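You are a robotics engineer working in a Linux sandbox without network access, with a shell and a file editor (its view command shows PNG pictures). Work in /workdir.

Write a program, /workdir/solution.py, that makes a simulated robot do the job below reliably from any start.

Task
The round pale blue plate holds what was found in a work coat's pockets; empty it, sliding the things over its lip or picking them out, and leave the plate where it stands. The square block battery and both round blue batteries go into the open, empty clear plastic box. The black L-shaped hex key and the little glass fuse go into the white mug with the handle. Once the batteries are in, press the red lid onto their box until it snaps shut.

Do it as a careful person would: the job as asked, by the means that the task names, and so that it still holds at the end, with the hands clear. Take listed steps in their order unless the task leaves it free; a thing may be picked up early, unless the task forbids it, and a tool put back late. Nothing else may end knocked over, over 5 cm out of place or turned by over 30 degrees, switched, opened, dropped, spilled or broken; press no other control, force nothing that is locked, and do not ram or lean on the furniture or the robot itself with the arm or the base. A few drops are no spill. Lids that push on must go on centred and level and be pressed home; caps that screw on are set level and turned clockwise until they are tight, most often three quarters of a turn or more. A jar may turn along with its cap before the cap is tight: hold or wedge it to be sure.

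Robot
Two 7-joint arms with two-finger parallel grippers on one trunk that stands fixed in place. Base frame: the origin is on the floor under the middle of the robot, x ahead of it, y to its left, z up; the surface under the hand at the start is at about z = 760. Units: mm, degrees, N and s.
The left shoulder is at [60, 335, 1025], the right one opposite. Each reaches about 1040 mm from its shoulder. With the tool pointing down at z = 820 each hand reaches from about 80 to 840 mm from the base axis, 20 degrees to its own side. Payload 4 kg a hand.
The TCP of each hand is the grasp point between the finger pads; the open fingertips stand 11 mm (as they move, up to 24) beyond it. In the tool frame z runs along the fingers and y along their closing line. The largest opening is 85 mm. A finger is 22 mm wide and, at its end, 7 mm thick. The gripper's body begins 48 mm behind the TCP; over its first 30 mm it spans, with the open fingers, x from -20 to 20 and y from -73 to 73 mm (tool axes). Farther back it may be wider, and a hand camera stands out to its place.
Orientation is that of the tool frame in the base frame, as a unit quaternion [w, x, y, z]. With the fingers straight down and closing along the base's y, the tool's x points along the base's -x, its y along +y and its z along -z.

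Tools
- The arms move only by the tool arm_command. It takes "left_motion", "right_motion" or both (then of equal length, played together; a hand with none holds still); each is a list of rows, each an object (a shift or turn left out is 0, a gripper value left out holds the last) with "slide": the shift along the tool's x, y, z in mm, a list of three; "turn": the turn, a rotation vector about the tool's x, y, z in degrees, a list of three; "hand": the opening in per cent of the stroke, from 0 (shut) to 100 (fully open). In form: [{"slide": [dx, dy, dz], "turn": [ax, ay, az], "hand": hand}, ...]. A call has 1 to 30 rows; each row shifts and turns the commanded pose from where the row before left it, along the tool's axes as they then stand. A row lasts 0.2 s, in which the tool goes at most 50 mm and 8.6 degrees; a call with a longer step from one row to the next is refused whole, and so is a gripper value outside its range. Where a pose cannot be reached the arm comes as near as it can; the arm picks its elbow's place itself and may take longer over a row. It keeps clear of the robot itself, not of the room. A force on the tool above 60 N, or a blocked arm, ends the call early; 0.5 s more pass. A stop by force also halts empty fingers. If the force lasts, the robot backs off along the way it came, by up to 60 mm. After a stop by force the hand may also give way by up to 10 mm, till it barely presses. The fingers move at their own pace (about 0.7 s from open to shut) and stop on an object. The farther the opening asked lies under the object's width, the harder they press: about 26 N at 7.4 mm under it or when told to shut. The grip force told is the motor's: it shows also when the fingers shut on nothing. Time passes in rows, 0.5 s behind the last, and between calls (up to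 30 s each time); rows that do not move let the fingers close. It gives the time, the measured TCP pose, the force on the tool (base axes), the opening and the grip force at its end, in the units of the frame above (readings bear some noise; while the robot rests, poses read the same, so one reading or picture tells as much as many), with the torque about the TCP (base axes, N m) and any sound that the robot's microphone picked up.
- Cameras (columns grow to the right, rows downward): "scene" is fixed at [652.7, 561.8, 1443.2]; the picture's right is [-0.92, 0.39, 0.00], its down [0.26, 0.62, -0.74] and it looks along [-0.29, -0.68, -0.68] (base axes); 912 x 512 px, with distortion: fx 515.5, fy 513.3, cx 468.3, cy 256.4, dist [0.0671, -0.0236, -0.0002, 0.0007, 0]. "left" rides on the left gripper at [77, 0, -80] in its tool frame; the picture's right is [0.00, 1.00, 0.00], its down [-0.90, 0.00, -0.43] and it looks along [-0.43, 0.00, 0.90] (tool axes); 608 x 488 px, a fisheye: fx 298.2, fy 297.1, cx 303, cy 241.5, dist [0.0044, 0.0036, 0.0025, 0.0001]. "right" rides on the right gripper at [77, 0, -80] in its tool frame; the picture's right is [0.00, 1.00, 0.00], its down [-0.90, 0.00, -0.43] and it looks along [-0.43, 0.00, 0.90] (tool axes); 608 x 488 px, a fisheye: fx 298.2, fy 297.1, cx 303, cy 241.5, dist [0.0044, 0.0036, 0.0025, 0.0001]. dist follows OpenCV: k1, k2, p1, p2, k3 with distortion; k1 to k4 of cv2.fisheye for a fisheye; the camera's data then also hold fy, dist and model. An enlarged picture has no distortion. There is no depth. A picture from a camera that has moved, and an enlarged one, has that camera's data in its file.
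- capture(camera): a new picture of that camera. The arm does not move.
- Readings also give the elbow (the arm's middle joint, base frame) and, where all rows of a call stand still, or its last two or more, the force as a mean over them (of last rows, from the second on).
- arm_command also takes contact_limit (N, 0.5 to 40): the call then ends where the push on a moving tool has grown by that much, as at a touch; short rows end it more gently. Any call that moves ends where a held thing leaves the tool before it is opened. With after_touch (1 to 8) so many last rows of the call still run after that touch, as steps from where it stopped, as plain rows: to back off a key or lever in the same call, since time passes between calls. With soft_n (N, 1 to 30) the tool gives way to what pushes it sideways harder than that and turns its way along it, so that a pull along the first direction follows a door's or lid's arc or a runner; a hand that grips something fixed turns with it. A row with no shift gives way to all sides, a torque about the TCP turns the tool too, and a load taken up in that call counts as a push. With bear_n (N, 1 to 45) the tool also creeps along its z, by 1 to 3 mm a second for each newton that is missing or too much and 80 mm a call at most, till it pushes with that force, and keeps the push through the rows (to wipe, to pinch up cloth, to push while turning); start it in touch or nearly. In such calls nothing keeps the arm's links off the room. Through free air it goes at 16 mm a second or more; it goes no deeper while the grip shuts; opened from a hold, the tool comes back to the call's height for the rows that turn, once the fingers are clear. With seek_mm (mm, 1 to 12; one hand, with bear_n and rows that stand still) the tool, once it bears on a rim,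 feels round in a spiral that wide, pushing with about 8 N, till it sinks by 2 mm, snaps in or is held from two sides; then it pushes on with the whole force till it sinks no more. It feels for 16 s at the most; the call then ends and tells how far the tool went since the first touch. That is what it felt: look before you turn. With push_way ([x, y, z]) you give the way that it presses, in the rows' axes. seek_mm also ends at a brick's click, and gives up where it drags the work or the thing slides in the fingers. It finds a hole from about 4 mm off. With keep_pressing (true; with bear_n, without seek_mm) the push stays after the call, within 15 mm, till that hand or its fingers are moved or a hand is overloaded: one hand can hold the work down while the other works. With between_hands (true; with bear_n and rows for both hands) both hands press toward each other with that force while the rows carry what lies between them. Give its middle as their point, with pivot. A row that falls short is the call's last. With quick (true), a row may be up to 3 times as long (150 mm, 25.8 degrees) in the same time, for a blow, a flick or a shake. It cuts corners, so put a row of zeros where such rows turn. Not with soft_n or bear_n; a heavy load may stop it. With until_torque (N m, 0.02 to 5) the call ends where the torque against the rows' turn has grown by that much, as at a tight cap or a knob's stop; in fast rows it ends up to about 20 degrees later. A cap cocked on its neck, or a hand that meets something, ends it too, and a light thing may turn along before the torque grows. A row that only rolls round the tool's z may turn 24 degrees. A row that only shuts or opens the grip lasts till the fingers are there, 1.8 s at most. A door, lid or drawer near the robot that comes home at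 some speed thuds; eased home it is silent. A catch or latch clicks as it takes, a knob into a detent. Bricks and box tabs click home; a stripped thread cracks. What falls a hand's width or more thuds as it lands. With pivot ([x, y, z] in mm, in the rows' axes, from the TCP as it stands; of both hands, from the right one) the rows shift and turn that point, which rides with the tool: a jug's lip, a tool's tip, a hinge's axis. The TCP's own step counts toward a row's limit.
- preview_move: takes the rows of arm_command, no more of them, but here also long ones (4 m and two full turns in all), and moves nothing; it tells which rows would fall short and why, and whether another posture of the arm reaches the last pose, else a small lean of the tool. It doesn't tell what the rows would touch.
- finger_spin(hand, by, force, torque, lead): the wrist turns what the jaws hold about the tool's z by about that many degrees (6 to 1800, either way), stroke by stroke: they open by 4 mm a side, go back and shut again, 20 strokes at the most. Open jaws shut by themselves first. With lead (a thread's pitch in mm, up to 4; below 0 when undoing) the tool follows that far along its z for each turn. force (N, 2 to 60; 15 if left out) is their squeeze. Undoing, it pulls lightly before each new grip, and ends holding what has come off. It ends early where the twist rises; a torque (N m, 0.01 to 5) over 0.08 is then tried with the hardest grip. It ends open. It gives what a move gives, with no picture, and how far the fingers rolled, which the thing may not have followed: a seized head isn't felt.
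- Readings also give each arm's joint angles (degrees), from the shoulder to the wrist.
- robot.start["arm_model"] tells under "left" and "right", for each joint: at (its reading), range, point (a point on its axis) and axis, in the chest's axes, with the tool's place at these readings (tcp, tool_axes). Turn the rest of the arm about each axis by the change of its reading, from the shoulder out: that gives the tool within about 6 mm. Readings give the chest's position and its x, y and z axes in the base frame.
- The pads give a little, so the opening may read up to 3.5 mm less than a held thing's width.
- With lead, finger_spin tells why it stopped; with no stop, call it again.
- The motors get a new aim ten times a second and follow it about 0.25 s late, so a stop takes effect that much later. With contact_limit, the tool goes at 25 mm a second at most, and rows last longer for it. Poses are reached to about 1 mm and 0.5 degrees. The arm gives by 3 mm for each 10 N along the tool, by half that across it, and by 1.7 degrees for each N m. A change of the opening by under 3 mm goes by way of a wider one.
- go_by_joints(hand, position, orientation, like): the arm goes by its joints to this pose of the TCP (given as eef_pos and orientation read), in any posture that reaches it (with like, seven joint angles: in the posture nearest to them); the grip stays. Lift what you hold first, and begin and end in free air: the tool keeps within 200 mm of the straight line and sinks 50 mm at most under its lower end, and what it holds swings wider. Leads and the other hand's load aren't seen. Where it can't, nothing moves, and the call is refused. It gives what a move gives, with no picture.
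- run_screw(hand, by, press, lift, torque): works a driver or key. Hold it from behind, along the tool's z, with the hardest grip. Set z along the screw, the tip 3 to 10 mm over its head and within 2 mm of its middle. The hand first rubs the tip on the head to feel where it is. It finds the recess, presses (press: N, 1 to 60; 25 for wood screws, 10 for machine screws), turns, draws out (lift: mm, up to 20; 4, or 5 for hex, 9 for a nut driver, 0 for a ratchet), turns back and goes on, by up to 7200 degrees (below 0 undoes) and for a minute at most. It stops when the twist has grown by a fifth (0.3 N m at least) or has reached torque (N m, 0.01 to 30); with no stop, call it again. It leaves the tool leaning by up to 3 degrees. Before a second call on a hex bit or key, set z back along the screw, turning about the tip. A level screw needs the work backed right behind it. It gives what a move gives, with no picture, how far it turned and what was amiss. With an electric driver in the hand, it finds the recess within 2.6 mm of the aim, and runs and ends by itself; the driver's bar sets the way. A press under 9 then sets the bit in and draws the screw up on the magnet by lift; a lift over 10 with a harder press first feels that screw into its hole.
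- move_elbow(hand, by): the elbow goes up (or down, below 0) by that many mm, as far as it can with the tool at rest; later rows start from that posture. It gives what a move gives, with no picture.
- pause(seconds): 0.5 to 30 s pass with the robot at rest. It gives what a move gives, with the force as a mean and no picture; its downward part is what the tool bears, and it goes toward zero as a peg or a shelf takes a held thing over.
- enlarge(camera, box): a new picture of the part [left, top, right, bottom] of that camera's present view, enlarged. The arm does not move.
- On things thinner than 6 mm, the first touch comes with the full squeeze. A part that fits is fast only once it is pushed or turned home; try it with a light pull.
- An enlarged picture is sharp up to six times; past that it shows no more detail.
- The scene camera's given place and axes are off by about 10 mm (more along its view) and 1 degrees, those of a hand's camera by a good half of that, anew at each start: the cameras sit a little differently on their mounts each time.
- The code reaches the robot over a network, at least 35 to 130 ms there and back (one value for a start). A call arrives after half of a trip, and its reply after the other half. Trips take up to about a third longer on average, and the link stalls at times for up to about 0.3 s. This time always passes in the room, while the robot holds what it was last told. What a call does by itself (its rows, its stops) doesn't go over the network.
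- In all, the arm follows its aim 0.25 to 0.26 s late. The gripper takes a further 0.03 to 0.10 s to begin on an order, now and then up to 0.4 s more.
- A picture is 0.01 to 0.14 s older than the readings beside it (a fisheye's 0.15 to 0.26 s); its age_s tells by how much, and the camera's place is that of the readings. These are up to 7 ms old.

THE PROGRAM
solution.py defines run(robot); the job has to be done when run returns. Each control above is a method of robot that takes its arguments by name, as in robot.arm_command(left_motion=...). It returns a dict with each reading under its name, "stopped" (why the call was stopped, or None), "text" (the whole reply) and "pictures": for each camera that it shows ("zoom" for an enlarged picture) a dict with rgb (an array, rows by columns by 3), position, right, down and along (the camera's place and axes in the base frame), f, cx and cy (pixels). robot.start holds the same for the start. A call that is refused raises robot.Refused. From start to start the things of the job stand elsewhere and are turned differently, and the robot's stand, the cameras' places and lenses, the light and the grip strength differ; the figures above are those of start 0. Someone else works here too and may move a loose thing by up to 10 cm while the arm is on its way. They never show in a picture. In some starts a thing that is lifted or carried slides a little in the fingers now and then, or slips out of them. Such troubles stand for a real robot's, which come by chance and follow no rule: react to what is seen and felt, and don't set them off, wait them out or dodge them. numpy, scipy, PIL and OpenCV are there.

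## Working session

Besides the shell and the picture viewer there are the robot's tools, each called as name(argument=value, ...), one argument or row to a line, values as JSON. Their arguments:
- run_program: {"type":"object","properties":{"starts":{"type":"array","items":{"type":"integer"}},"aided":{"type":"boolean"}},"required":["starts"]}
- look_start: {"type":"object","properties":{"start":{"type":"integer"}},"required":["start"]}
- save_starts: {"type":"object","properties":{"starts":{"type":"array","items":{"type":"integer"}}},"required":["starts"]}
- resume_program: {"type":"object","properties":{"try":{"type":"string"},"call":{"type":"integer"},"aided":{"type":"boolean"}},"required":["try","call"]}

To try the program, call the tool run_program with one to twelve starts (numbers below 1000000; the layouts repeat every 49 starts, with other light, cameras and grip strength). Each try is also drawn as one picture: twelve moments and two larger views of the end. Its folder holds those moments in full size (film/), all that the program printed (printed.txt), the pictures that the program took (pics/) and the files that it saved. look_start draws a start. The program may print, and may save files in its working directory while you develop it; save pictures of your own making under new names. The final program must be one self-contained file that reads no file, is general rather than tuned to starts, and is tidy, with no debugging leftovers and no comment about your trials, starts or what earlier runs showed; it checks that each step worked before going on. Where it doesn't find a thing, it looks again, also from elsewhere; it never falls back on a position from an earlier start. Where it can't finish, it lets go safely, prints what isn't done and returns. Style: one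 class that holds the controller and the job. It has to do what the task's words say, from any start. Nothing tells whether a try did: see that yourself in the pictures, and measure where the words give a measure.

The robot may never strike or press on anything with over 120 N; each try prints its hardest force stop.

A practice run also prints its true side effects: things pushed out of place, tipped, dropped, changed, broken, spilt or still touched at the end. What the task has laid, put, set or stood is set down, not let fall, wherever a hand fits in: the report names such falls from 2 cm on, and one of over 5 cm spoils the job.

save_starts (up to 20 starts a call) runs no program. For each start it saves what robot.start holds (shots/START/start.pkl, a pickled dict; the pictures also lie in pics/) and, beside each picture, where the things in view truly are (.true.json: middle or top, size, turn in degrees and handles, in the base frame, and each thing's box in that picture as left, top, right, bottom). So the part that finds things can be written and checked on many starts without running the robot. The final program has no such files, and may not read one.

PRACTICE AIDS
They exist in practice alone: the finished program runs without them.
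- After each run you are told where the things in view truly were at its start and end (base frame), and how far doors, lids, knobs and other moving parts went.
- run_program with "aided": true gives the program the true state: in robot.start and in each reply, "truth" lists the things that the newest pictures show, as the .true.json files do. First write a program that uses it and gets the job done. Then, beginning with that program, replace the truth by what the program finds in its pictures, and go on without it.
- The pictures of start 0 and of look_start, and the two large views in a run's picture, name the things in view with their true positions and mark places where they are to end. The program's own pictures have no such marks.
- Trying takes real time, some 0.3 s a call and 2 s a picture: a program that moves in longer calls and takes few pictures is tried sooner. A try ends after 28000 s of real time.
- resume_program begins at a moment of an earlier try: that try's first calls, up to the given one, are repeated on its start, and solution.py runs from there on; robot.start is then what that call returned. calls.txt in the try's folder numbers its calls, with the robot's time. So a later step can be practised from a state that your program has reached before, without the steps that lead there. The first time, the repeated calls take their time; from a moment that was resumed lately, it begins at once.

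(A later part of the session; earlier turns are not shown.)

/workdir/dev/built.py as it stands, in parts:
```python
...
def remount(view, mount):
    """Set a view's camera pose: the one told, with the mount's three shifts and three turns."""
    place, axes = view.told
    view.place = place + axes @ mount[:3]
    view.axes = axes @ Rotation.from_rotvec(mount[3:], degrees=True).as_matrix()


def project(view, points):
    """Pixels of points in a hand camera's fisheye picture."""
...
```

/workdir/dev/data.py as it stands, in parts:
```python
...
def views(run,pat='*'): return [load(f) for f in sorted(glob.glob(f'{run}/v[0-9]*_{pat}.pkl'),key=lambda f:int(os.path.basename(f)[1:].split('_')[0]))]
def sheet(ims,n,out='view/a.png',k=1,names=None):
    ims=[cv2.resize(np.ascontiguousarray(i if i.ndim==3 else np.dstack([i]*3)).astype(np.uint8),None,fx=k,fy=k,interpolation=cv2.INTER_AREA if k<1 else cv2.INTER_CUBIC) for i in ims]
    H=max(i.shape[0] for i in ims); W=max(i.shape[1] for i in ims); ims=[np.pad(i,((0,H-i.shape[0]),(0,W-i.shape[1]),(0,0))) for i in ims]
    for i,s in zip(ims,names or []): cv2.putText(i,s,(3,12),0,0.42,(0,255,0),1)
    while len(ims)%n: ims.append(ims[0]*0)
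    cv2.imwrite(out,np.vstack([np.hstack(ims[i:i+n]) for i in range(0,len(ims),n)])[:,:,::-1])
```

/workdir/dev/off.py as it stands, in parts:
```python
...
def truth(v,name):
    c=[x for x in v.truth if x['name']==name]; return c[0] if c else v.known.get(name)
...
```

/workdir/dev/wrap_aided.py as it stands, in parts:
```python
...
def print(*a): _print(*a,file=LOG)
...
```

```bash
cd /workdir/dev; cat p_job.py; cat wrap_log.py wrap_fault.py; cat t14.py
```

```text
    # --------------------------------------------------------------- picking

    @staticmethod
    def grasps(thing):
        """The ways to take a thing. Thin ones are pinched by the low corners of leaning fingers."""
        length, width, height = thing.size
        base = thing.at[2] - height / 2
        if thing.kind == 'key':
            ways = [(along - length / 2, turn, pitch, height)
                    for along in (16, 21) for turn, pitch in ((180, 20), (0, -20))]
        elif thing.kind == 'fuse':
            ways = [(along, turn, 20, width) for along in (0, -4, 4) for turn in (0, 180)]
        elif height > 40:
            ways = [(0, turn, 0, width if turn % 180 == 0 else length) for turn in (0, 180, 90, 270)]
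        else:
            ways = [(along, turn, 0, width) for along in (0, -7, 7, -13, 13) for turn in (0, 180)]
        for rank, (along, turn, pitch, across) in enumerate(ways):
            angles = (thing.yaw + turn, pitch)
            hang = 0.0 if pitch else max(1.7, height - 22)
            tips = at_height(thing.at + along * heading(thing.yaw), base + hang)
            place = tips + FINGER * abs(np.sin(np.radians(pitch))) * UP - TIP * attitude(*angles)[:, 2]
            yield SimpleNamespace(thing=thing, place=place, angles=angles, tips=tips, across=across, hang=hang,
                                  opening=across + (9.5 if pitch else 13 if height < 40 else 18), cost=0.15 * rank)

    def best_grasp(self, hand, thing, obstacles):
        """The grasp that best fits into the reach, between the obstacles and on the plate's slope."""
        grasps = list(self.grasps(thing))
        for grasp in grasps:
            (yaw, pitch), half = grasp.angles, grasp.opening / 2
            grasp.cost += 0.5 * strain(hand, grasp.place, grasp.angles) + 0.004 * abs(nearest(yaw - 110 * SIDE[hand], 0))
            for points in obstacles:
                points = points[points[:, 2] > grasp.tips[2]] - grasp.tips
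                local = np.abs(points @ attitude(yaw, pitch))
                gaps = np.maximum(local[:, 0] - np.interp(points[:, 2], [35, 36, 72, 100], [FINGER, 22, 22, 40]),
                                  local[:, 1] - np.interp(points[:, 2], [25, 45, 72], [half + 8, half + 33, 73]))
                grasp.cost += 2 * np.clip(2.5 - gaps.min(initial=9), 0, 6)
            ends = lattice([-FINGER, 0, FINGER], [-half - 7, half + 7], [0])
            ends[:, 2] = -np.sin(np.radians(pitch)) * ends[:, 0]
            ends = grasp.tips + ends @ spin(yaw).T - ends[:, 2].min() * UP
            grasp.cost += max(0.0, np.max(self.ground(ends) - ends[:, 2])) * (3 if pitch else 1)
            grasp.cost += 4 * sum(apart(miss.place, grasp.place) < 3 and abs(nearest(miss.angles[0] - yaw, 0)) < 15
                                  for miss in self.misses)
        return min(grasps, key=lambda grasp: grasp.cost)

    def pick(self, hand, thing, obstacles):
        """Take a thing, looking once more from just above it; tells whether it is held."""
        for _ in range(3):
            grasp = self.best_grasp(hand, thing, obstacles)
            hover = grasp.place - 65 * attitude(*grasp.angles)[:, 2]
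            self.travel(hand, hover, grasp.angles, opening=grasp.opening)
            before, thing = thing, self.find_again(self.look(hand), thing)
            if thing is None:
                self.misses.append(grasp)
                return False
            if apart(thing.at, before.at) < 4 and abs(nearest(thing.yaw - before.yaw, 0, 180)) < 8:
                break
        grasp = min(self.grasps(thing), key=lambda way: np.linalg.norm(way.place - grasp.place)
                    + abs(nearest(way.angles[0] - grasp.angles[0], 0)))
        thin = grasp.angles[1] != 0
        clear = thing.size[2] - grasp.hang + (4 if apart(thing.at, self.plate) < PLATE.flat else 14)
        if (self.settle(hand, grasp.place + clear * UP, grasp.angles, step=20, contact_limit=8)
                and self.lower(hand, grasp.place[2], *((5, 2.5, 1) if thin else (0, 4, 3))) < clear - 2):
            self.grip(hand, grasp.across - (4.5 if thing.kind == 'fuse' else 9))
            self.held[hand], grasp.taken = grasp, (self.place(hand), self.axes(hand))
            if self.holds(hand):
                self.shift(hand, 20 * UP, step=7)
        if not self.holds(hand):
            self.misses.append(grasp)
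            self.let_go(hand, grasp.opening)
            self.shift(hand, 60 * UP, step=15)
        return self.holds(hand)

    def carry(self, hand, place, angles, height):
        """Travel with a thing in hand; tells whether it is still held."""
        self.travel(hand, place, angles, max(height, CLEAR))
        return self.holds(hand)

    def put_back(self, hand):
        """Set down what the hand still holds where it was taken."""
        if self.holds(hand):
            grasp = self.held[hand]
            if self.carry(hand, grasp.place + 40 * UP, grasp.angles, CLEAR + 50):
                self.lower(hand, grasp.place[2], 5, 3, 2)
            self.let_go(hand, grasp.opening)
            self.shift(hand, 60 * UP, step=15)

    # --------------------------------------------------------------- placing

    def put_in_box(self, hand, grasp):
        """Set a battery down on a free part of the box's floor, the fingers closing along the box."""
        yaw = easy_yaw(hand, self.box.yaw + 90)
        if not self.carry(hand, self.box.at + 45 * heading(yaw) + 85 * UP, (yaw, 0), CLEAR):
            return False
        views = self.look(hand)
        if not self.update('box', hand, views):
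            return False
        taken = self.blue_in_box(views)
        slots = ((0, 32, -32, 16, -16, 40, -40) if grasp.thing.size[2] > 40
                 else np.array([1, -1, 0.3, -0.3]) * (28 - grasp.across / 2))
        slot = min(slots, key=lambda slot: np.sum(np.abs(taken - slot) < grasp.across / 2 + 8) // 12)
        angles = (nearest(self.box.yaw + 90, yaw, 180), 0)
        middle = attitude(*angles) @ grasp.taken[1].T @ (grasp.thing.at - grasp.taken[0])
        floor = self.box.at + slot * self.box.axes[:, 0] + (BOX.floor - BOX.rim) * UP
        place = floor + grasp.thing.size[2] / 2 * UP - middle
        self.settle(hand, place + 66 * UP, angles, within=2)
        self.move(hand, place + 22 * UP, step=5, contact_limit=5)
        down = self.lower(hand, place[2], 12, 3, 2) < 25 and self.holds(hand)
        if down:
            self.let_go(hand, grasp.across + 7)
        self.shift(hand, 75 * UP, step=20)
        return down

    def aim_at_mug(self, hand, grasp, yaw):
        """Bring the held thing near the mug; gives a view of both if the mug has stayed in its place."""
        poses = [(self.mug.at + 60 * heading(yaw) + 75 * UP, (yaw, pitch)) for pitch in (grasp.angles[1], 10, 0, 30)]
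        place, angles = min(poses, key=lambda pose: strain(hand, *pose))
        if not self.carry(hand, place, angles, place[2]):
            return None
        views = self.look(hand)
        return views[0] if self.update('mug', hand, views) else None

    def put_fuse_in_mug(self, hand, grasp):
        """Lower the fuse into the mug as far as the hand fits, and let it go there."""
        if self.aim_at_mug(hand, grasp, 90 * SIDE[hand]) is None:
            return False
        leans = [(yaw * SIDE[hand], pitch) for pitch in (0, 6, -6, 12, -12) for yaw in (90, 135, 180)]
        angles = min(leans, key=lambda lean: strain(hand, self.mug.at - 22 * UP, lean))
        place = self.mug.at + 5 * attitude(*angles)[:, 2]
        self.move(hand, place + 50 * UP, angles, step=25)
        self.settle(hand, place + 32 * UP, angles, within=1.5)
        self.move(hand, place - 5 * UP, step=5, contact_limit=4)
        down = self.lower(hand, self.mug.at[2] - 22, 3, 2.5, 2) < 15 and self.holds(hand)
        if down:
            self.shift(hand, 2 * UP)
            self.let_go(hand, grasp.across + 3.5)
        self.shift(hand, 85 * UP, step=20)
        return down

    def put_key_in_mug(self, hand, grasp):
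        """Turn the key bend down and stand it on the mug's floor."""
        lean = np.sign(grasp.angles[1])
        yaw = min((yaw * SIDE[hand] + (0 if lean > 0 else 180) for yaw in (100, 120, 140, 80, 160)),
                  key=lambda yaw: sum(strain(hand, self.mug.at + rise * UP, (yaw, -55 * lean)) for rise in (0, 100)))
        view = self.aim_at_mug(hand, grasp, yaw)
        if view is None:
            return False
        key, sunk = self.key_in_hand(view, grasp)
        angles = (yaw, (max(sunk, 0) - 55) * lean)
        key = key @ attitude(*angles).T
        middle = (key.min(axis=0) + key.max(axis=0)) / 2
        place = at_height(self.mug.at - middle, self.mug.at[2] - MUG.rim + MUG.floor - key[:, 2].min())
        self.shift(hand, 55 * UP)
        if not self.carry(hand, place + 130 * UP, angles, place[2] + 130):
            return False
        self.settle(hand, place + 104 * UP, angles, within=1.5, step=20)
        self.move(hand, place + 15 * UP, step=5, contact_limit=4)
        down = self.lower(hand, place[2], 12, 3, 2) < 25 and self.holds(hand)
        if down:
            self.let_go(hand, 14)
            self.shift(hand, 20 * UP - 40 * self.axes(hand)[:, 2], step=10)
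        self.shift(hand, 100 * UP, step=30)
        return down

    def stow(self, kind, count, put):
        """Move the things of a kind to their place, trying again after a miss or a slip."""
        hand, seen, set_down = self.take_turn(getattr(self, HOMES[kind])), 0, 0
        for _ in range(5 + 2 * count):
            thing, obstacles = self.locate(hand, kind)
            if thing is None:
                if set_down >= count:
                    print(f'Not sure: {NAMES[kind]} went into the {HOMES[kind]} but could not be seen there.')
                return set_down >= count
            if self.pick(hand, thing, obstacles):
                released = any(self.holds(hand) and put(hand, self.held[hand]) for _ in range(4))
                self.put_back(hand)
                where, arrived = at_height(self.place(hand), TABLE), self.arrived(hand, kind)
                if released and not arrived:
                    self.losses.append(where)
                seen, set_down = seen + arrived, set_down + released
            if seen == count:
                return True
        return False

    # ------------------------------------------------------------------- lid

    def lid_grasp(self, hand):
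        """The pinch on the middle of a long side's border that is easiest to reach."""
        ways = []
        for side, flip, pitch in product((1, -1), (0, 180), range(20, 50, 5)):
            tips = self.lid.at + self.lid.axes @ [0, side * LID.pinch, LID.recess - LID.top]
            axes = self.lid.axes @ attitude(flip, pitch)
            angles = angles_of(axes)
            place = tips - (TIP - 0.8) * axes[:, 2] + FINGER * axes[:, 0] + 4 * heading(angles[0])
            cost = strain(hand, place, angles) + strain(hand, place + 110 * UP, angles)
            cost += 0.1 * pitch + 0.02 * abs(nearest(angles[0] - 90 * SIDE[hand], 0)) + 0.02 * place[0]
            cost += 20 * (apart(tips, self.mug.at) < MUG.radius + 50)
            cost += 4 * sum(apart(miss.place, place) < 25 for miss in self.misses)
            ways.append(SimpleNamespace(place=place, angles=angles, across=LID.border, opening=30, cost=cost,
                                        lid=((self.lid.at - place - UP) @ axes, axes.T @ self.lid.axes)))
        return min(ways, key=lambda way: way.cost)

    def pick_lid(self, hand):
        """Pinch the lid's border with the fingers just off the recess, so that it does not tip."""
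        grasp = self.lid_grasp(hand)
        hover = grasp.place - 75 * attitude(*grasp.angles)[:, 2]
        self.travel(hand, hover, grasp.angles, max(CLEAR, hover[2]), grasp.opening)
        if not self.update('lid', hand, self.look(hand)):
            return False
        grasp = self.lid_grasp(hand)
        self.travel(hand, grasp.place + 40 * UP, grasp.angles)
        self.settle(hand, grasp.place + 9 * UP, grasp.angles, step=20, contact_limit=8)
        short = self.lower(hand, grasp.place[2], 6, 2)
        self.settle(hand, grasp.place + (short + 1) * UP, within=0.45)
        for opening in (LID.border - 2, 0):
            self.grip(hand, opening)
        self.held[hand] = grasp
        if self.holds(hand):
            self.shift(hand, 20 * UP, step=5)
        if not self.holds(hand):
            self.misses.append(grasp)
            self.let_go(hand, 24)
            self.shift(hand, 60 * UP, step=15)
        return self.holds(hand)

    def lid_over_box(self, hand, grasp):
        """Tool pose that has the held lid level, with its skirt on the box's rim."""
        middle, frame = grasp.lid
        poses = [(self.box.at + (LID.top - LID.skirt) * UP - axes @ middle, angles_of(axes))
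                 for axes in (spin(self.box.yaw + turn) @ frame.T for turn in (0, 180))]
        return min(poses, key=lambda pose: strain(hand, *pose) + 0.1 * abs(nearest(pose[1][0] - 85 * SIDE[hand], 0)))

    def lay_lid(self, hand, grasp):
        """Carry the lid beside the box, see both once more, and set it down on the rim."""
        place, angles = self.lid_over_box(hand, grasp)
        outward = attitude(*angles) @ grasp.lid[0] * [1, 1, 0]
        beside = place + 2.2 * outward + 60 * heading(angles[0]) + 40 * UP
        if not self.carry(hand, beside, angles, beside[2] + 5):
            return False
        view, = self.look(hand)
        grasp.lid = self.lid_in_hand(view, grasp)
        view.free *= cv2.dilate(view.tones['red'], disc(7)) < 0.3
        if not self.update('box', hand, [view]):
            return False
        place, angles = self.lid_over_box(hand, grasp)
        self.move(hand, place + 30 * UP, angles, step=25)
        self.settle(hand, place + 13 * UP, angles, within=0.6)
        self.lower(hand, place[2], 6, 3, 2)
        down = self.holds(hand)
        if down:
            self.shift(hand, 0.8 * UP)
            self.let_go(hand, 17)
        self.shift(hand, 30 * UP, step=10)
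        return down

    def press_lid(self, hand):
        """Press on the lid's middle, feeling round for its seat if it lies high; tells whether it is home."""
        seat, home = self.box.at[2] + LID.seated + TIP, False
        for _ in range(3):
            angles = (easy_yaw(hand, self.box.yaw), 0)
            self.travel(hand, at_height(self.lid.at, seat + 75) + 30 * heading(angles[0]), angles, opening=0)
            if not self.update('lid', hand, self.look(hand)):
                continue
            if self.lid.at[2] < self.box.at[2] - 5:
                return False
            self.move(hand, at_height(self.lid.at, seat + 25), step=20)
            if self.lower(hand, seat + 18, 22, 2.5, 2) + 18 > 2:
                self.call('arm_command', **{hand + '_motion': [{}] * 3}, bear_n=12, seek_mm=7)
            if self.place(hand)[2] < seat + 2:
                self.call('arm_command', **{hand + '_motion': [{}] * 8}, bear_n=30)
            home = abs(self.place(hand)[2] - seat + 1.5) < 3
            self.shift(hand, 40 * UP, step=15)
            if home and self.snapped:
                break
        return home

    def close_box(self):
        """Lay the lid on the box and press it home, taking it up again if it slips or lies askew."""
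        hand = self.take_turn(self.box)
        for _ in range(7):
            if not self.pick_lid(hand):
                continue
            if any(self.holds(hand) and self.lay_lid(hand, self.held[hand]) for _ in range(4)):
                self.lid = SimpleNamespace(at=self.box.at + 10 * UP, yaw=self.box.yaw, axes=self.box.axes)
                if self.press_lid(hand):
                    return self.snapped
            elif self.holds(hand):
                self.put_back(hand)
            else:
                self.lid.at = self.losses[-1] + (LID.top + 5) * UP
                self.update('lid', hand, self.look_twice(hand, self.lid.at, 220))
        return False

    # ------------------------------------------------------------------- job

    def take_turn(self, site):
        """The hand on the side of the box or the mug; the other one makes way."""
        hand, other = ('left', 'right') if site.at[1] > self.plate[1] else ('right', 'left')
        self.park(other)
        return hand

    def work(self, to_do):
        """Do the steps in their order, striking each off the list once it is seen to be done."""
        if not self.find_plate():
            print('The plate could not be found.')
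            return
        self.survey_bench()
        for kind, count, put in (('cell', 2, self.put_in_box), ('block', 1, self.put_in_box),
                                 ('fuse', 1, self.put_fuse_in_mug), ('key', 1, self.put_key_in_mug)):
            if self.stow(kind, count, put):
                del to_do[kind]
        if 'cell' not in to_do and 'block' not in to_do and self.close_box():
            del to_do['lid']

    def run(self):
        to_do = {kind: f'{name} into the {HOMES[kind]}' for kind, name in NAMES.items()}
        to_do['lid'] = 'the lid onto the box until it snaps shut'
        try:
            self.work(to_do)
        except self.robot.Refused as refusal:
            print('A call was refused:', refusal)
        for hand in SIDE:
            self.put_back(hand)
            self.park(hand)
        print('Not done: ' + '; '.join(to_do.values()) if to_do else 'Done.')


def run(robot):
    Job(robot).run()


import pickle,sys,inspect,traceback
np.set_printoptions(precision=1,suppress=True,linewidth=200)
TN={'block':'block battery','cell':'aa battery','fuse':'glass fuse','key':'hex key','box':'food box','mug':'mug','lid':'lid'}
LOG=open('log.txt','w',buffering=1)
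def log(*a): print(*a,file=LOG)
class Log(Job):
    n=0; truth=None
    def __init__(self,robot):
        Job.__init__(self,robot); self.truth=robot.start.get('truth') or []; self.known={x['name']:x for x in self.truth}
    def call(self,control,**a):
        try: r=Job.call(self,control,**a)
        except self.robot.Refused as e: log('! REFUSED',control,str(e)[:200]); raise
        if r.get('truth'): self.truth=r['truth']; self.known.update({x['name']:x for x in r['truth']})
        if control not in('pause','capture','enlarge'):
            h=a.get('hand') or ('left' if 'left_motion' in a else 'right')
            who=[f.function for f in inspect.stack(0)[1:8] if f.function not in('move_hands','move','call','shift','travel','<genexpr>')][:2]
            heard=[l[:100] for l in r['text'].splitlines() if l.startswith('heard') or 'short' in l or 'out of reach' in l]
            log('  %5.1f %s %-26s'%(r['time_s'],h[0],'<'.join(who)),self.place(h),self.angles(h).round().astype(int),'w',self.width(h),'g',r[h+'_gripper_force'],'Fz',r[h+'_wrist_force'][2],(r['stopped'] or '').split('): ')[-1][:45],*heard)
        return r
    def view_of(self,hand,picture):
        v=Job.view_of(self,hand,picture); st=[f.function for f in inspect.stack(0)[1:9] if f.function not in('look','<listcomp>','look_down','look_twice','view_of')]
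        v.tag='%02d_%s_%s'%(self.n,st[0],hand[0]); self.n+=1
        d={k:x for k,x in vars(v).items() if k not in('tones','free')}; d['truth']=self.truth; d['known']=dict(self.known); d['mount']=self.mount[hand].copy(); d['rgb']=cv2.imencode('.png',v.rgb[:,:,::-1])[1]
        d['state']={k:(getattr(self,k) if k=='plate' or getattr(self,k) is None else dict(vars(getattr(self,k)))) for k in('plate','box','mug','lid')}
        pickle.dump(d,open('v%s.pkl'%v.tag,'wb')); return v
    def off(self,kind,t):
        C=[x for x in self.truth if x['name']==TN[kind]]
        if not C: return ''
        x=min(C,key=lambda x:apart(x['centre'],t.at)); c=np.array(x['centre'],float)
        if kind=='key': c=c-(1 if x['tilt']<90 else -1)*15.3*heading(x['yaw']+90)
        if kind=='mug': c=c-17*heading(x['yaw'])
        return 'err %s %.1f tilt %s z %s'%(((t.at-c)@spin(x['yaw']))[:2],nearest(t.yaw-x['yaw'],0,180)*(kind!='mug'),x.get('tilt'),x['foot_top_z'])
    def survey_bench(self):
        Job.survey_bench(self); log('# plate',self.plate,*[(k,getattr(self,k).at,round(getattr(self,k).yaw),round(float(getattr(self,k).share),2)) for k in('box','mug','lid')])
    def update(self,kind,hand,views):
        b=getattr(self,kind); r=Job.update(self,kind,hand,views); t=getattr(self,kind)
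        log('#' if r else '!','update',views[0].tag,kind,r,t.at,'%.1f'%t.yaw,'tilt %.1f'%np.degrees(np.arccos(min(1,t.axes[2,2]))),'share %.2f'%getattr(t,'share',0),'moved %.1f'%apart(b.at,t.at),self.off(kind,t)); return r
    def locate(self,hand,kind):
        n=self.n; t,o=Job.locate(self,hand,kind)
        log('#' if t and self.n==n+2 else '!','locate',kind,n,self.n-n,*((t.at-self.plate,t.size,'%.0f score %.2f cost %.1f'%(t.yaw,t.score,self.best_grasp(hand,t,o).cost),self.off(kind,t)) if t else ())); return t,o
    def find_again(self,views,thing):
        t=Job.find_again(self,views,thing)
        log('#' if t else '!','again',views[0].tag,*((t.at-thing.at,'%.1f score %.2f'%(nearest(t.yaw-thing.yaw,0,180),t.score),self.off(t.kind,t)) if t else ())); return t
    def arrived(self,hand,kind):
        r=Job.arrived(self,hand,kind); log('#' if r else '!','arrived',kind,r,self.contents); return r
    def key_in_hand(self,view,grasp):
        r=Job.key_in_hand(self,view,grasp); x=self.known.get('hex key',{}); k=r[0]@view.tool[1].T+view.tool[0]
        log('#' if abs(r[1])<10 else '!','key sunk',r[1],k[:,2].min().round(),k[:,2].max().round(),x.get('tilt'),x.get('foot_top_z')); return r
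    def lid_in_hand(self,view,grasp):
        r=Job.lid_in_hand(view,grasp); x=self.known.get('lid',{})
        log('# lid in hand',r[0]-grasp.lid[0],Rotation.from_matrix(grasp.lid[1].T@r[1]).as_rotvec(degrees=True),x.get('tilt'),x.get('foot_top_z')); return r
    def holds(self,hand):
        was=self.held.get(hand); r=Job.holds(self,hand)
        if was and not r: log('! lost',getattr(getattr(was,'thing',0),'kind','lid'),self.place(hand),self.width(hand),[f.function for f in inspect.stack(0)[1:3]])
        return r
def wrap(name):
    def f(self,*a):
        r=getattr(Job,name)(self,*a); log('#' if r else '!',name,r); return r
    setattr(Log,name,f)
for name in('pick','put_in_box','put_fuse_in_mug','put_key_in_mug','pick_lid','lay_lid','press_lid'): wrap(name)
MAIN=Log
def run(robot):
    try: MAIN(robot).run()
    except Exception: log('! EXC',traceback.format_exc()); raise


PLAN=%PLAN%
class Fault(Log):
    """drops[kind] = fraction of the way at which the fingers open; offs[kind] = belief error"""
    def __init__(self,robot):
        Log.__init__(self,robot)
        self.rng=np.random.default_rng(int(abs(sum(robot.start['left_eef_pos'])*10+robot.start['right_eef_pos'][1]*1000)))
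        self.drops={k:[float(self.rng.choice(PLAN['frac']))] for k in PLAN['drop'] if self.rng.random()<PLAN['p']}
        self.offs=set(PLAN.get('off',()))
        log('# faults',self.drops,self.offs)
    def carry(self,hand,place,angles,height):
        g=self.held[hand]; kind=getattr(getattr(g,'thing',0),'kind','lid')
        if self.drops.get(kind):
            f=self.drops[kind].pop(); h=max(height,CLEAR); here=self.place(hand); a0=self.angles(hand)
            if f<0: self.move(hand,at_height(here,here[2]-f*(h-here[2])),step=30)
            else:
                self.move(hand,at_height(here,h),step=30)
                if f>0: self.swing(hand,at_height(here+f*(place-here),h),a0+f*(nearest(np.r_[angles,0][:3],a0)-a0))
            if self.holds(hand):
                self.call('arm_command',**{hand+'_motion':[{'hand':100*(g.across+12)/85},{'hand':100*(g.across+12)/85},{'hand':0}]})
                self.grip(hand,0); log('! DROPPED',kind,f,self.place(hand)-self.plate)
            return self.holds(hand)
        return Log.carry(self,hand,place,angles,height)
    def nudge(self,kind):
        if kind in self.offs:
            self.offs.discard(kind); t=getattr(self,kind); d=self.rng.uniform(40,100)*heading(self.rng.uniform(0,360)); t.at=t.at+d
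            t.yaw+=self.rng.uniform(-25,25)*(kind!='mug'); t.axes=spin(t.yaw); log('! NUDGED',kind,d)
    def put_in_box(self,*a):
        self.nudge('box'); return Log.put_in_box(self,*a)
    def aim_at_mug(self,*a):
        self.nudge('mug'); return Log.aim_at_mug(self,*a)
    def pick_lid(self,*a):
        self.nudge('lid'); return Log.pick_lid(self,*a)
MAIN=Fault
from off import *
def groove(views,lid):
    rim=OUTLINES['lid']; pts=rim.rings[0][:,None]-rim.normals[:,None]*np.arange(-4,16,0.5)[:,None]
    out=[]
    for v in views:
        px=project(v,lid.at+pts@lid.axes.T); dark=sample(v.tones['dark'],px); ok=sample(v.free,px).min(axis=1)>0.99
        ridge=np.minimum(dark-np.minimum.accumulate(np.where(sample(v.tones['red'],px)>0.25,dark,9),axis=1),dark-dark[:,-8:].mean(axis=1)[:,None])
        out+=list(ridge[ok][:,:24].max(axis=1))
    return np.percentile(out,[25,50,75])
for r in ['030_start20','030_start25','031_start1003','029_start104','030_start4','030_start12','031_start1010','031_start1017','031_start1031','031_start1038','031_start1045','031_start1052','031_start1059','029_start2','029_start205','029_start256']:
    V=views('../runs/'+r); J=job(); J.plate=V[-1].state['plate']
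    for v in V: remount(v,[u for u in V if u.hand==v.hand][-1].mount); v.free=unhidden(v)
    J.balance('left',[v for v in V if 'survey' in v.tag and v.hand=='left']); o=[]
    for v in tagged(V,'close_box_l','pick_lid_l','press_lid'):
        v.tones=tones(v,J.tint['left']); T=truth(v,'lid'); c=np.array(T['centre'],float)
        f=find_outline('lid',[v],c+9*UP,40)
        o.append('%s:%s'%('F' if T['tilt']>90 else 'u','/'.join('%d'%(100*x) for x in groove([v],f))))
    print(r[-5:],*o)
```

```bash
cd /workdir; grep -n -B6 -A6 '^! lost' runs/031_start1003/log.txt | cut -c1-190; grep -n -B5 -A5 '^! lost' runs/029_start104/log.txt runs/02[89]_start8/log.txt | cut -d: -f2- | cut -c1-220
```

```text
91-  166.1 l settle<pick                [378.1 -53.1 841.6] [91  0  0] w 35.9 g 0.1 Fz 0.7 
92-  166.9 l settle<pick                [378.9 -54.7 841. ] [91  0  0] w 35.9 g 0.0 Fz -0.4 
93-  167.6 l settle<pick                [378.6 -53.8 839.7] [91  0  0] w 35.9 g 0.1 Fz -0.5 
94-  170.0 l lower<pick                 [378.2 -53.7 813.8] [91  0  0] w 35.9 g 0.0 Fz 0.0 
95-  171.3 l grip<pick                  [378.6 -54.8 814. ] [91  0  0] w 17.6 g 17.4 Fz 0.4 
96-  172.5 l pick<f                     [378.9 -54.8 835.1] [91  0  0] w 17.6 g 0.1 Fz -0.1 
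97:! lost block [378.9 -54.8 835.1] 17.6 ['pick', 'f']
98-  173.7 l grip<let_go                [378.4 -53.8 834.6] [91  0  0] w 36.3 g 0.1 Fz -0.1 
99-  175.0 l pick<f                     [377.5 -54.1 893.9] [91  0  0] w 36.3 g 0.0 Fz -0.2 
100-! pick False
101-  175.8 l look_down<look_twice       [377.4 -54.1 915.6] [91  0  0] w 36.3 g 0.1 Fz -1.7 
102-  176.9 l grip<look_down             [377.4 -54.3 915.6] [91  0  0] w 84.9 g 0.1 Fz -0.6 
103-  180.1 l swing<look_down            [347.3  78.  915.4] [90 20  0] w 84.9 g 0.1 Fz 0.2 
--
181-  306.0 r settle<pick                [313.5 -34.9 799.9] [-178   20    0] w 15.1 g 0.1 Fz -0.1 
182-  306.8 r settle<pick                [313.6 -35.9 798.8] [-178   20    0] w 15.1 g 0.1 Fz 0.3 
183-  307.6 r settle<pick                [314.6 -34.8 800. ] [-178   20    0] w 15.1 g 0.1 Fz 0.4 
184-  310.7 r lower<pick                 [315.  -34.6 790.7] [-178   20    0] w 15.1 g 0.1 Fz 0.6 the force on the tool changed by as much as w
185-  311.6 r grip<pick                  [315.  -34.5 790.9] [-178   20    0] w 5.7 g 19.8 Fz 0.3 
186-  312.8 r pick<f                     [315.6 -34.8 810.4] [-178   20    0] w 0.0 g 5.5 Fz -0.4 
187:! lost key [315.6 -34.8 810.4] 0.0 ['pick', 'f']
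188-  313.8 r grip<let_go                [315.7 -34.8 810.4] [-178   20    0] w 15.1 g 0.2 Fz -0.2 
189-  315.1 r pick<f                     [315.  -35.3 870.3] [-178   20    0] w 15.1 g 0.1 Fz -0.4 
190-! pick False
191-  316.1 r look_down<look_twice       [315.  -36.7 916. ] [-178   20    0] w 15.1 g 0.1 Fz 0.0 
192-  317.4 r grip<look_down             [315.2 -36.6 915.7] [-178   20    0] w 84.7 g 0.2 Fz 0.0 
193-  327.0 r swing<look_down            [ 347.1 -112.9  914.9] [-90  20   0] w 84.7 g 0.0 Fz 0.1 
--
243-  422.0 l grip<pick_lid              [516.9 -98.5 809.8] [90 20  1] w 12.2 g 2.8 Fz -0.4 
244-  423.0 l grip<pick_lid              [516.9 -98.5 809.8] [90 20  1] w 12.2 g 20.8 Fz -0.1 
245-  424.3 l pick_lid<f                 [517.6 -98.  829.9] [90 20  1] w 12.2 g 20.6 Fz -1.2 
246-# pick_lid True
247-  425.6 l carry<lay_lid              [516.9 -99.5 915.5] [90 20  1] w 12.2 g 21.0 Fz -0.5 
248-  427.8 l swing<carry                [563.8 118.5 913. ] [90 18  0] w 0.3 g 17.1 Fz -0.5 the held thing left the tool; the commanded p
249:! lost lid [563.8 118.5 913. ] 0.3 ['carry', 'lay_lid']
250-! lay_lid False
251-  429.3 l grip<look_down             [561.2 111.5 913.2] [90 18  0] w 84.8 g 0.2 Fz -0.4 
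252-  430.9 l swing<look_down            [563.2 213.6 915.1] [90 20  0] w 84.8 g 0.1 Fz -0.5 
253-  431.7 l look_down<look_twice       [564.5 212.9 910.7] [90 20  0] w 84.8 g 0.1 Fz -0.6 
254-  434.3 l swing<look_down            [609.1 138.6 915.2] [90 20  0] w 84.8 g 0.0 Fz 0.1 
255-  435.0 l look_down<look_twice       [608.  138.7 911. ] [90 21  0] w 84.8 g 0.1 Fz -0.5 
runs/029_start104/log.txt-198-  363.5 l grip<pick_lid              [517.  -99.2 810.1] [90 20  0] w 11.9 g 20.8 Fz -0.4 
runs/029_start104/log.txt-199-  364.3 l grip<pick_lid              [517.  -99.2 810.1] [90 20  0] w 11.9 g 20.7 Fz -0.8 
runs/029_start104/log.txt-200-  365.7 l pick_lid<f                 [517.3 -99.2 830.3] [90 20  0] w 11.9 g 21.0 Fz -0.4 
runs/029_start104/log.txt-201-# pick_lid True
runs/029_start104/log.txt-202-  367.7 l carry<lay_lid              [ 516.3 -100.4  915.4] [90 20  1] w 0.0 g 27.1 Fz 0.8 the held thing left the tool; the commanded p
203:! lost lid [ 516.3 -100.4  915.4] 0.0 ['carry', 'lay_lid']
runs/029_start104/log.txt-204-! lay_lid False
runs/029_start104/log.txt-205-  369.1 l grip<look_down             [ 516.3 -100.4  915.4] [90 20  1] w 85.4 g 0.0 Fz 0.2 
runs/029_start104/log.txt-206-  370.6 l swing<look_down            [516.1  -4.9 915.1] [90 20  0] w 85.4 g 0.0 Fz -0.2 
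runs/029_start104/log.txt-207-  371.4 l look_down<look_twice       [517.4  -6.1 910.3] [90 20  0] w 85.4 g 0.1 Fz 0.0 
runs/029_start104/log.txt-208-  374.2 l swing<look_down            [561.  -80.8 914.7] [90 20  0] w 85.4 g 0.1 Fz -1.1 grep: runs/02[89]_start8/log.txt: No such file or directory
```

```bash
cd /workdir; cat dev/off.py dev/data.py
```

```text
"""offline harness"""
import sys,os,time,glob,pickle; sys.path.insert(0,'/workdir/dev')
from data import *
PARTS=['p_head','p_vis','p_move','p_see0','p_see1','p_see2','p_job']
src=''.join(open(f'/workdir/dev/{p}.py').read() for p in PARTS if os.path.exists(f'/workdir/dev/{p}.py'))
open('/workdir/dev/built.py','w').write(src)
from built import *
np.set_printoptions(precision=1,suppress=True,linewidth=200)
RUNS=sorted(r for r in glob.glob('/workdir/runs/0[2-9]*') if glob.glob(r+'/v02*') and '025_start69' not in r and '025_start107' not in r)
def job(): return Job(SimpleNamespace(start={}))
def true_plate(V):
    for v in V:
        if 'plate' in v.known: return at_height(v.known['plate']['centre'],TABLE)
    return at_height(np.array(V[0].known['block battery']['centre'])-[31.5,-35,0],TABLE)
def setup(run):
    V=views(run); J=job(); J.plate=true_plate(V); c=run+'/mount.pkl'
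    for v in V: remount(v,np.zeros(6)); v.free=unhidden(v)
    J.survey=[v for v in V if 'survey' in v.tag]
    if os.path.exists(c): J.mount=pickle.load(open(c,'rb'))
    else:
        for h,s in (('left',[40,230,0]),('right',[10,-150,0])):
            t=time.time(); J.calibrate(h,[v for v in J.survey if v.hand==h],J.plate+s)
            print(run[-12:],h,J.mount[h].round(2).tolist(),round(time.time()-t,1))
        pickle.dump(J.mount,open(c,'wb'))
    for v in V: remount(v,J.mount[v.hand]); v.free=unhidden(v)
    T=next(v.known['food box'] for v in V if 'food box' in v.known); J.box=SimpleNamespace(at=at_height(T['centre'],826.6),yaw=T['yaw'],axes=spin(T['yaw']))
    T=next(v.known['mug'] for v in V if 'mug' in v.known); J.mug=SimpleNamespace(at=at_height(T['centre'],855)-17*heading(T['yaw']),yaw=0,axes=spin(0))
    T=next((v.known['lid'] for v in V if 'lid' in v.known)); J.lid=SimpleNamespace(at=at_height(T['centre'],787),yaw=T['yaw'],axes=spin(T['yaw']))
    for h in SIDE: J.balance(h,[v for v in J.survey if v.hand==h])
    for v in V: v.tones=tones(v,J.tint[v.hand])
    return J,V
def tagged(V,*t): return [v for v in V if any(x in v.tag for x in t)]

def truth(v,name):
    c=[x for x in v.truth if x['name']==name]; return c[0] if c else v.known.get(name)
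def draw(v,shape,at,axes,im=None,col=(0,255,0)):
    im=v.rgb.copy() if im is None else im
    for p in project(v,silhouette(shape,at,axes,v.place)[0]): cv2.circle(im,tuple(np.rint(p).astype(int)),1,col,-1)
    return im
TN={'block':'block battery','cell':'aa battery','fuse':'glass fuse','key':'hex key'}
def conv(kind,x):
    c=np.array(x['centre'],float); yaw=x['yaw']; side=1 if x.get('tilt',0)<90 else -1
    if kind=='key': c=c-side*15.5*heading(yaw+90)
    return c,yaw,side
def err(t,v):
    C=[conv(t.kind,x) for x in v.truth if x['name']==TN[t.kind]]
    if not C: return None
    c,yaw,side=min(C,key=lambda c:apart(c[0],t.at)); d=(t.at-c)@spin(yaw)
    return np.r_[d[:2],nearest(t.yaw-yaw,0,360 if t.kind=='key' else 180)]
def groups(V,tag):
    G=[]
    for i,v in enumerate(V):
        if tag in v.tag:
            if i and tag in V[i-1].tag and len(G[-1])<2: G[-1].append(v)
            else: G.append([v])
    return G
import pickle,glob,cv2,numpy as np,os
from types import SimpleNamespace
def load(f):
    d=pickle.load(open(f,'rb')); d['rgb']=np.ascontiguousarray(cv2.imdecode(d['rgb'],1)[:,:,::-1]); v=SimpleNamespace(**d); v.run=f.split('/')[-2]; return v
def views(run,pat='*'): return [load(f) for f in sorted(glob.glob(f'{run}/v[0-9]*_{pat}.pkl'),key=lambda f:int(os.path.basename(f)[1:].split('_')[0]))]
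def sheet(ims,n,out='view/a.png',k=1,names=None):
    ims=[cv2.resize(np.ascontiguousarray(i if i.ndim==3 else np.dstack([i]*3)).astype(np.uint8),None,fx=k,fy=k,interpolation=cv2.INTER_AREA if k<1 else cv2.INTER_CUBIC) for i in ims]
    H=max(i.shape[0] for i in ims); W=max(i.shape[1] for i in ims); ims=[np.pad(i,((0,H-i.shape[0]),(0,W-i.shape[1]),(0,0))) for i in ims]
    for i,s in zip(ims,names or []): cv2.putText(i,s,(3,12),0,0.42,(0,255,0),1)
    while len(ims)%n: ims.append(ims[0]*0)
    cv2.imwrite(out,np.vstack([np.hstack(ims[i:i+n]) for i in range(0,len(ims),n)])[:,:,::-1])
```

```bash
cd /workdir/dev; cat > t15.py <<'P'
from off import *
V=views('../runs/030_start20'); ims=[];N=[]
for v in V:
    T=truth(v,'lid')
    if T and T.get('tilt',0)>90 and any(x['name']=='lid' for x in v.truth):
        remount(v,v.mount); c=project(v,np.array(T['centre'],float)).astype(int)
        im=np.pad(v.rgb,((200,200),(200,200),(0,0)))[c[1]+200-130:c[1]+200+130,c[0]+200-170:c[0]+200+170]
        ims.append(im);N.append(v.tag)
print(N,T)
sheet(ims[:4],2,'../view/a.png',1.5,N)
P
python t15.py
```

```text
['59_close_box_l', '60_close_box_l', '61_pick_lid_l', '62_pick_lid_l', '63_pick_lid_l', '64_pick_lid_l', '65_pick_lid_l'] {'name': 'lid', 'centre': [481.0, 131.0, 780.0], 'size': [170.0, 98.0, 17.0], 'yaw': -151.0, 'tilt': 172, 'foot_top_z': [759.0, 801.0]}
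```

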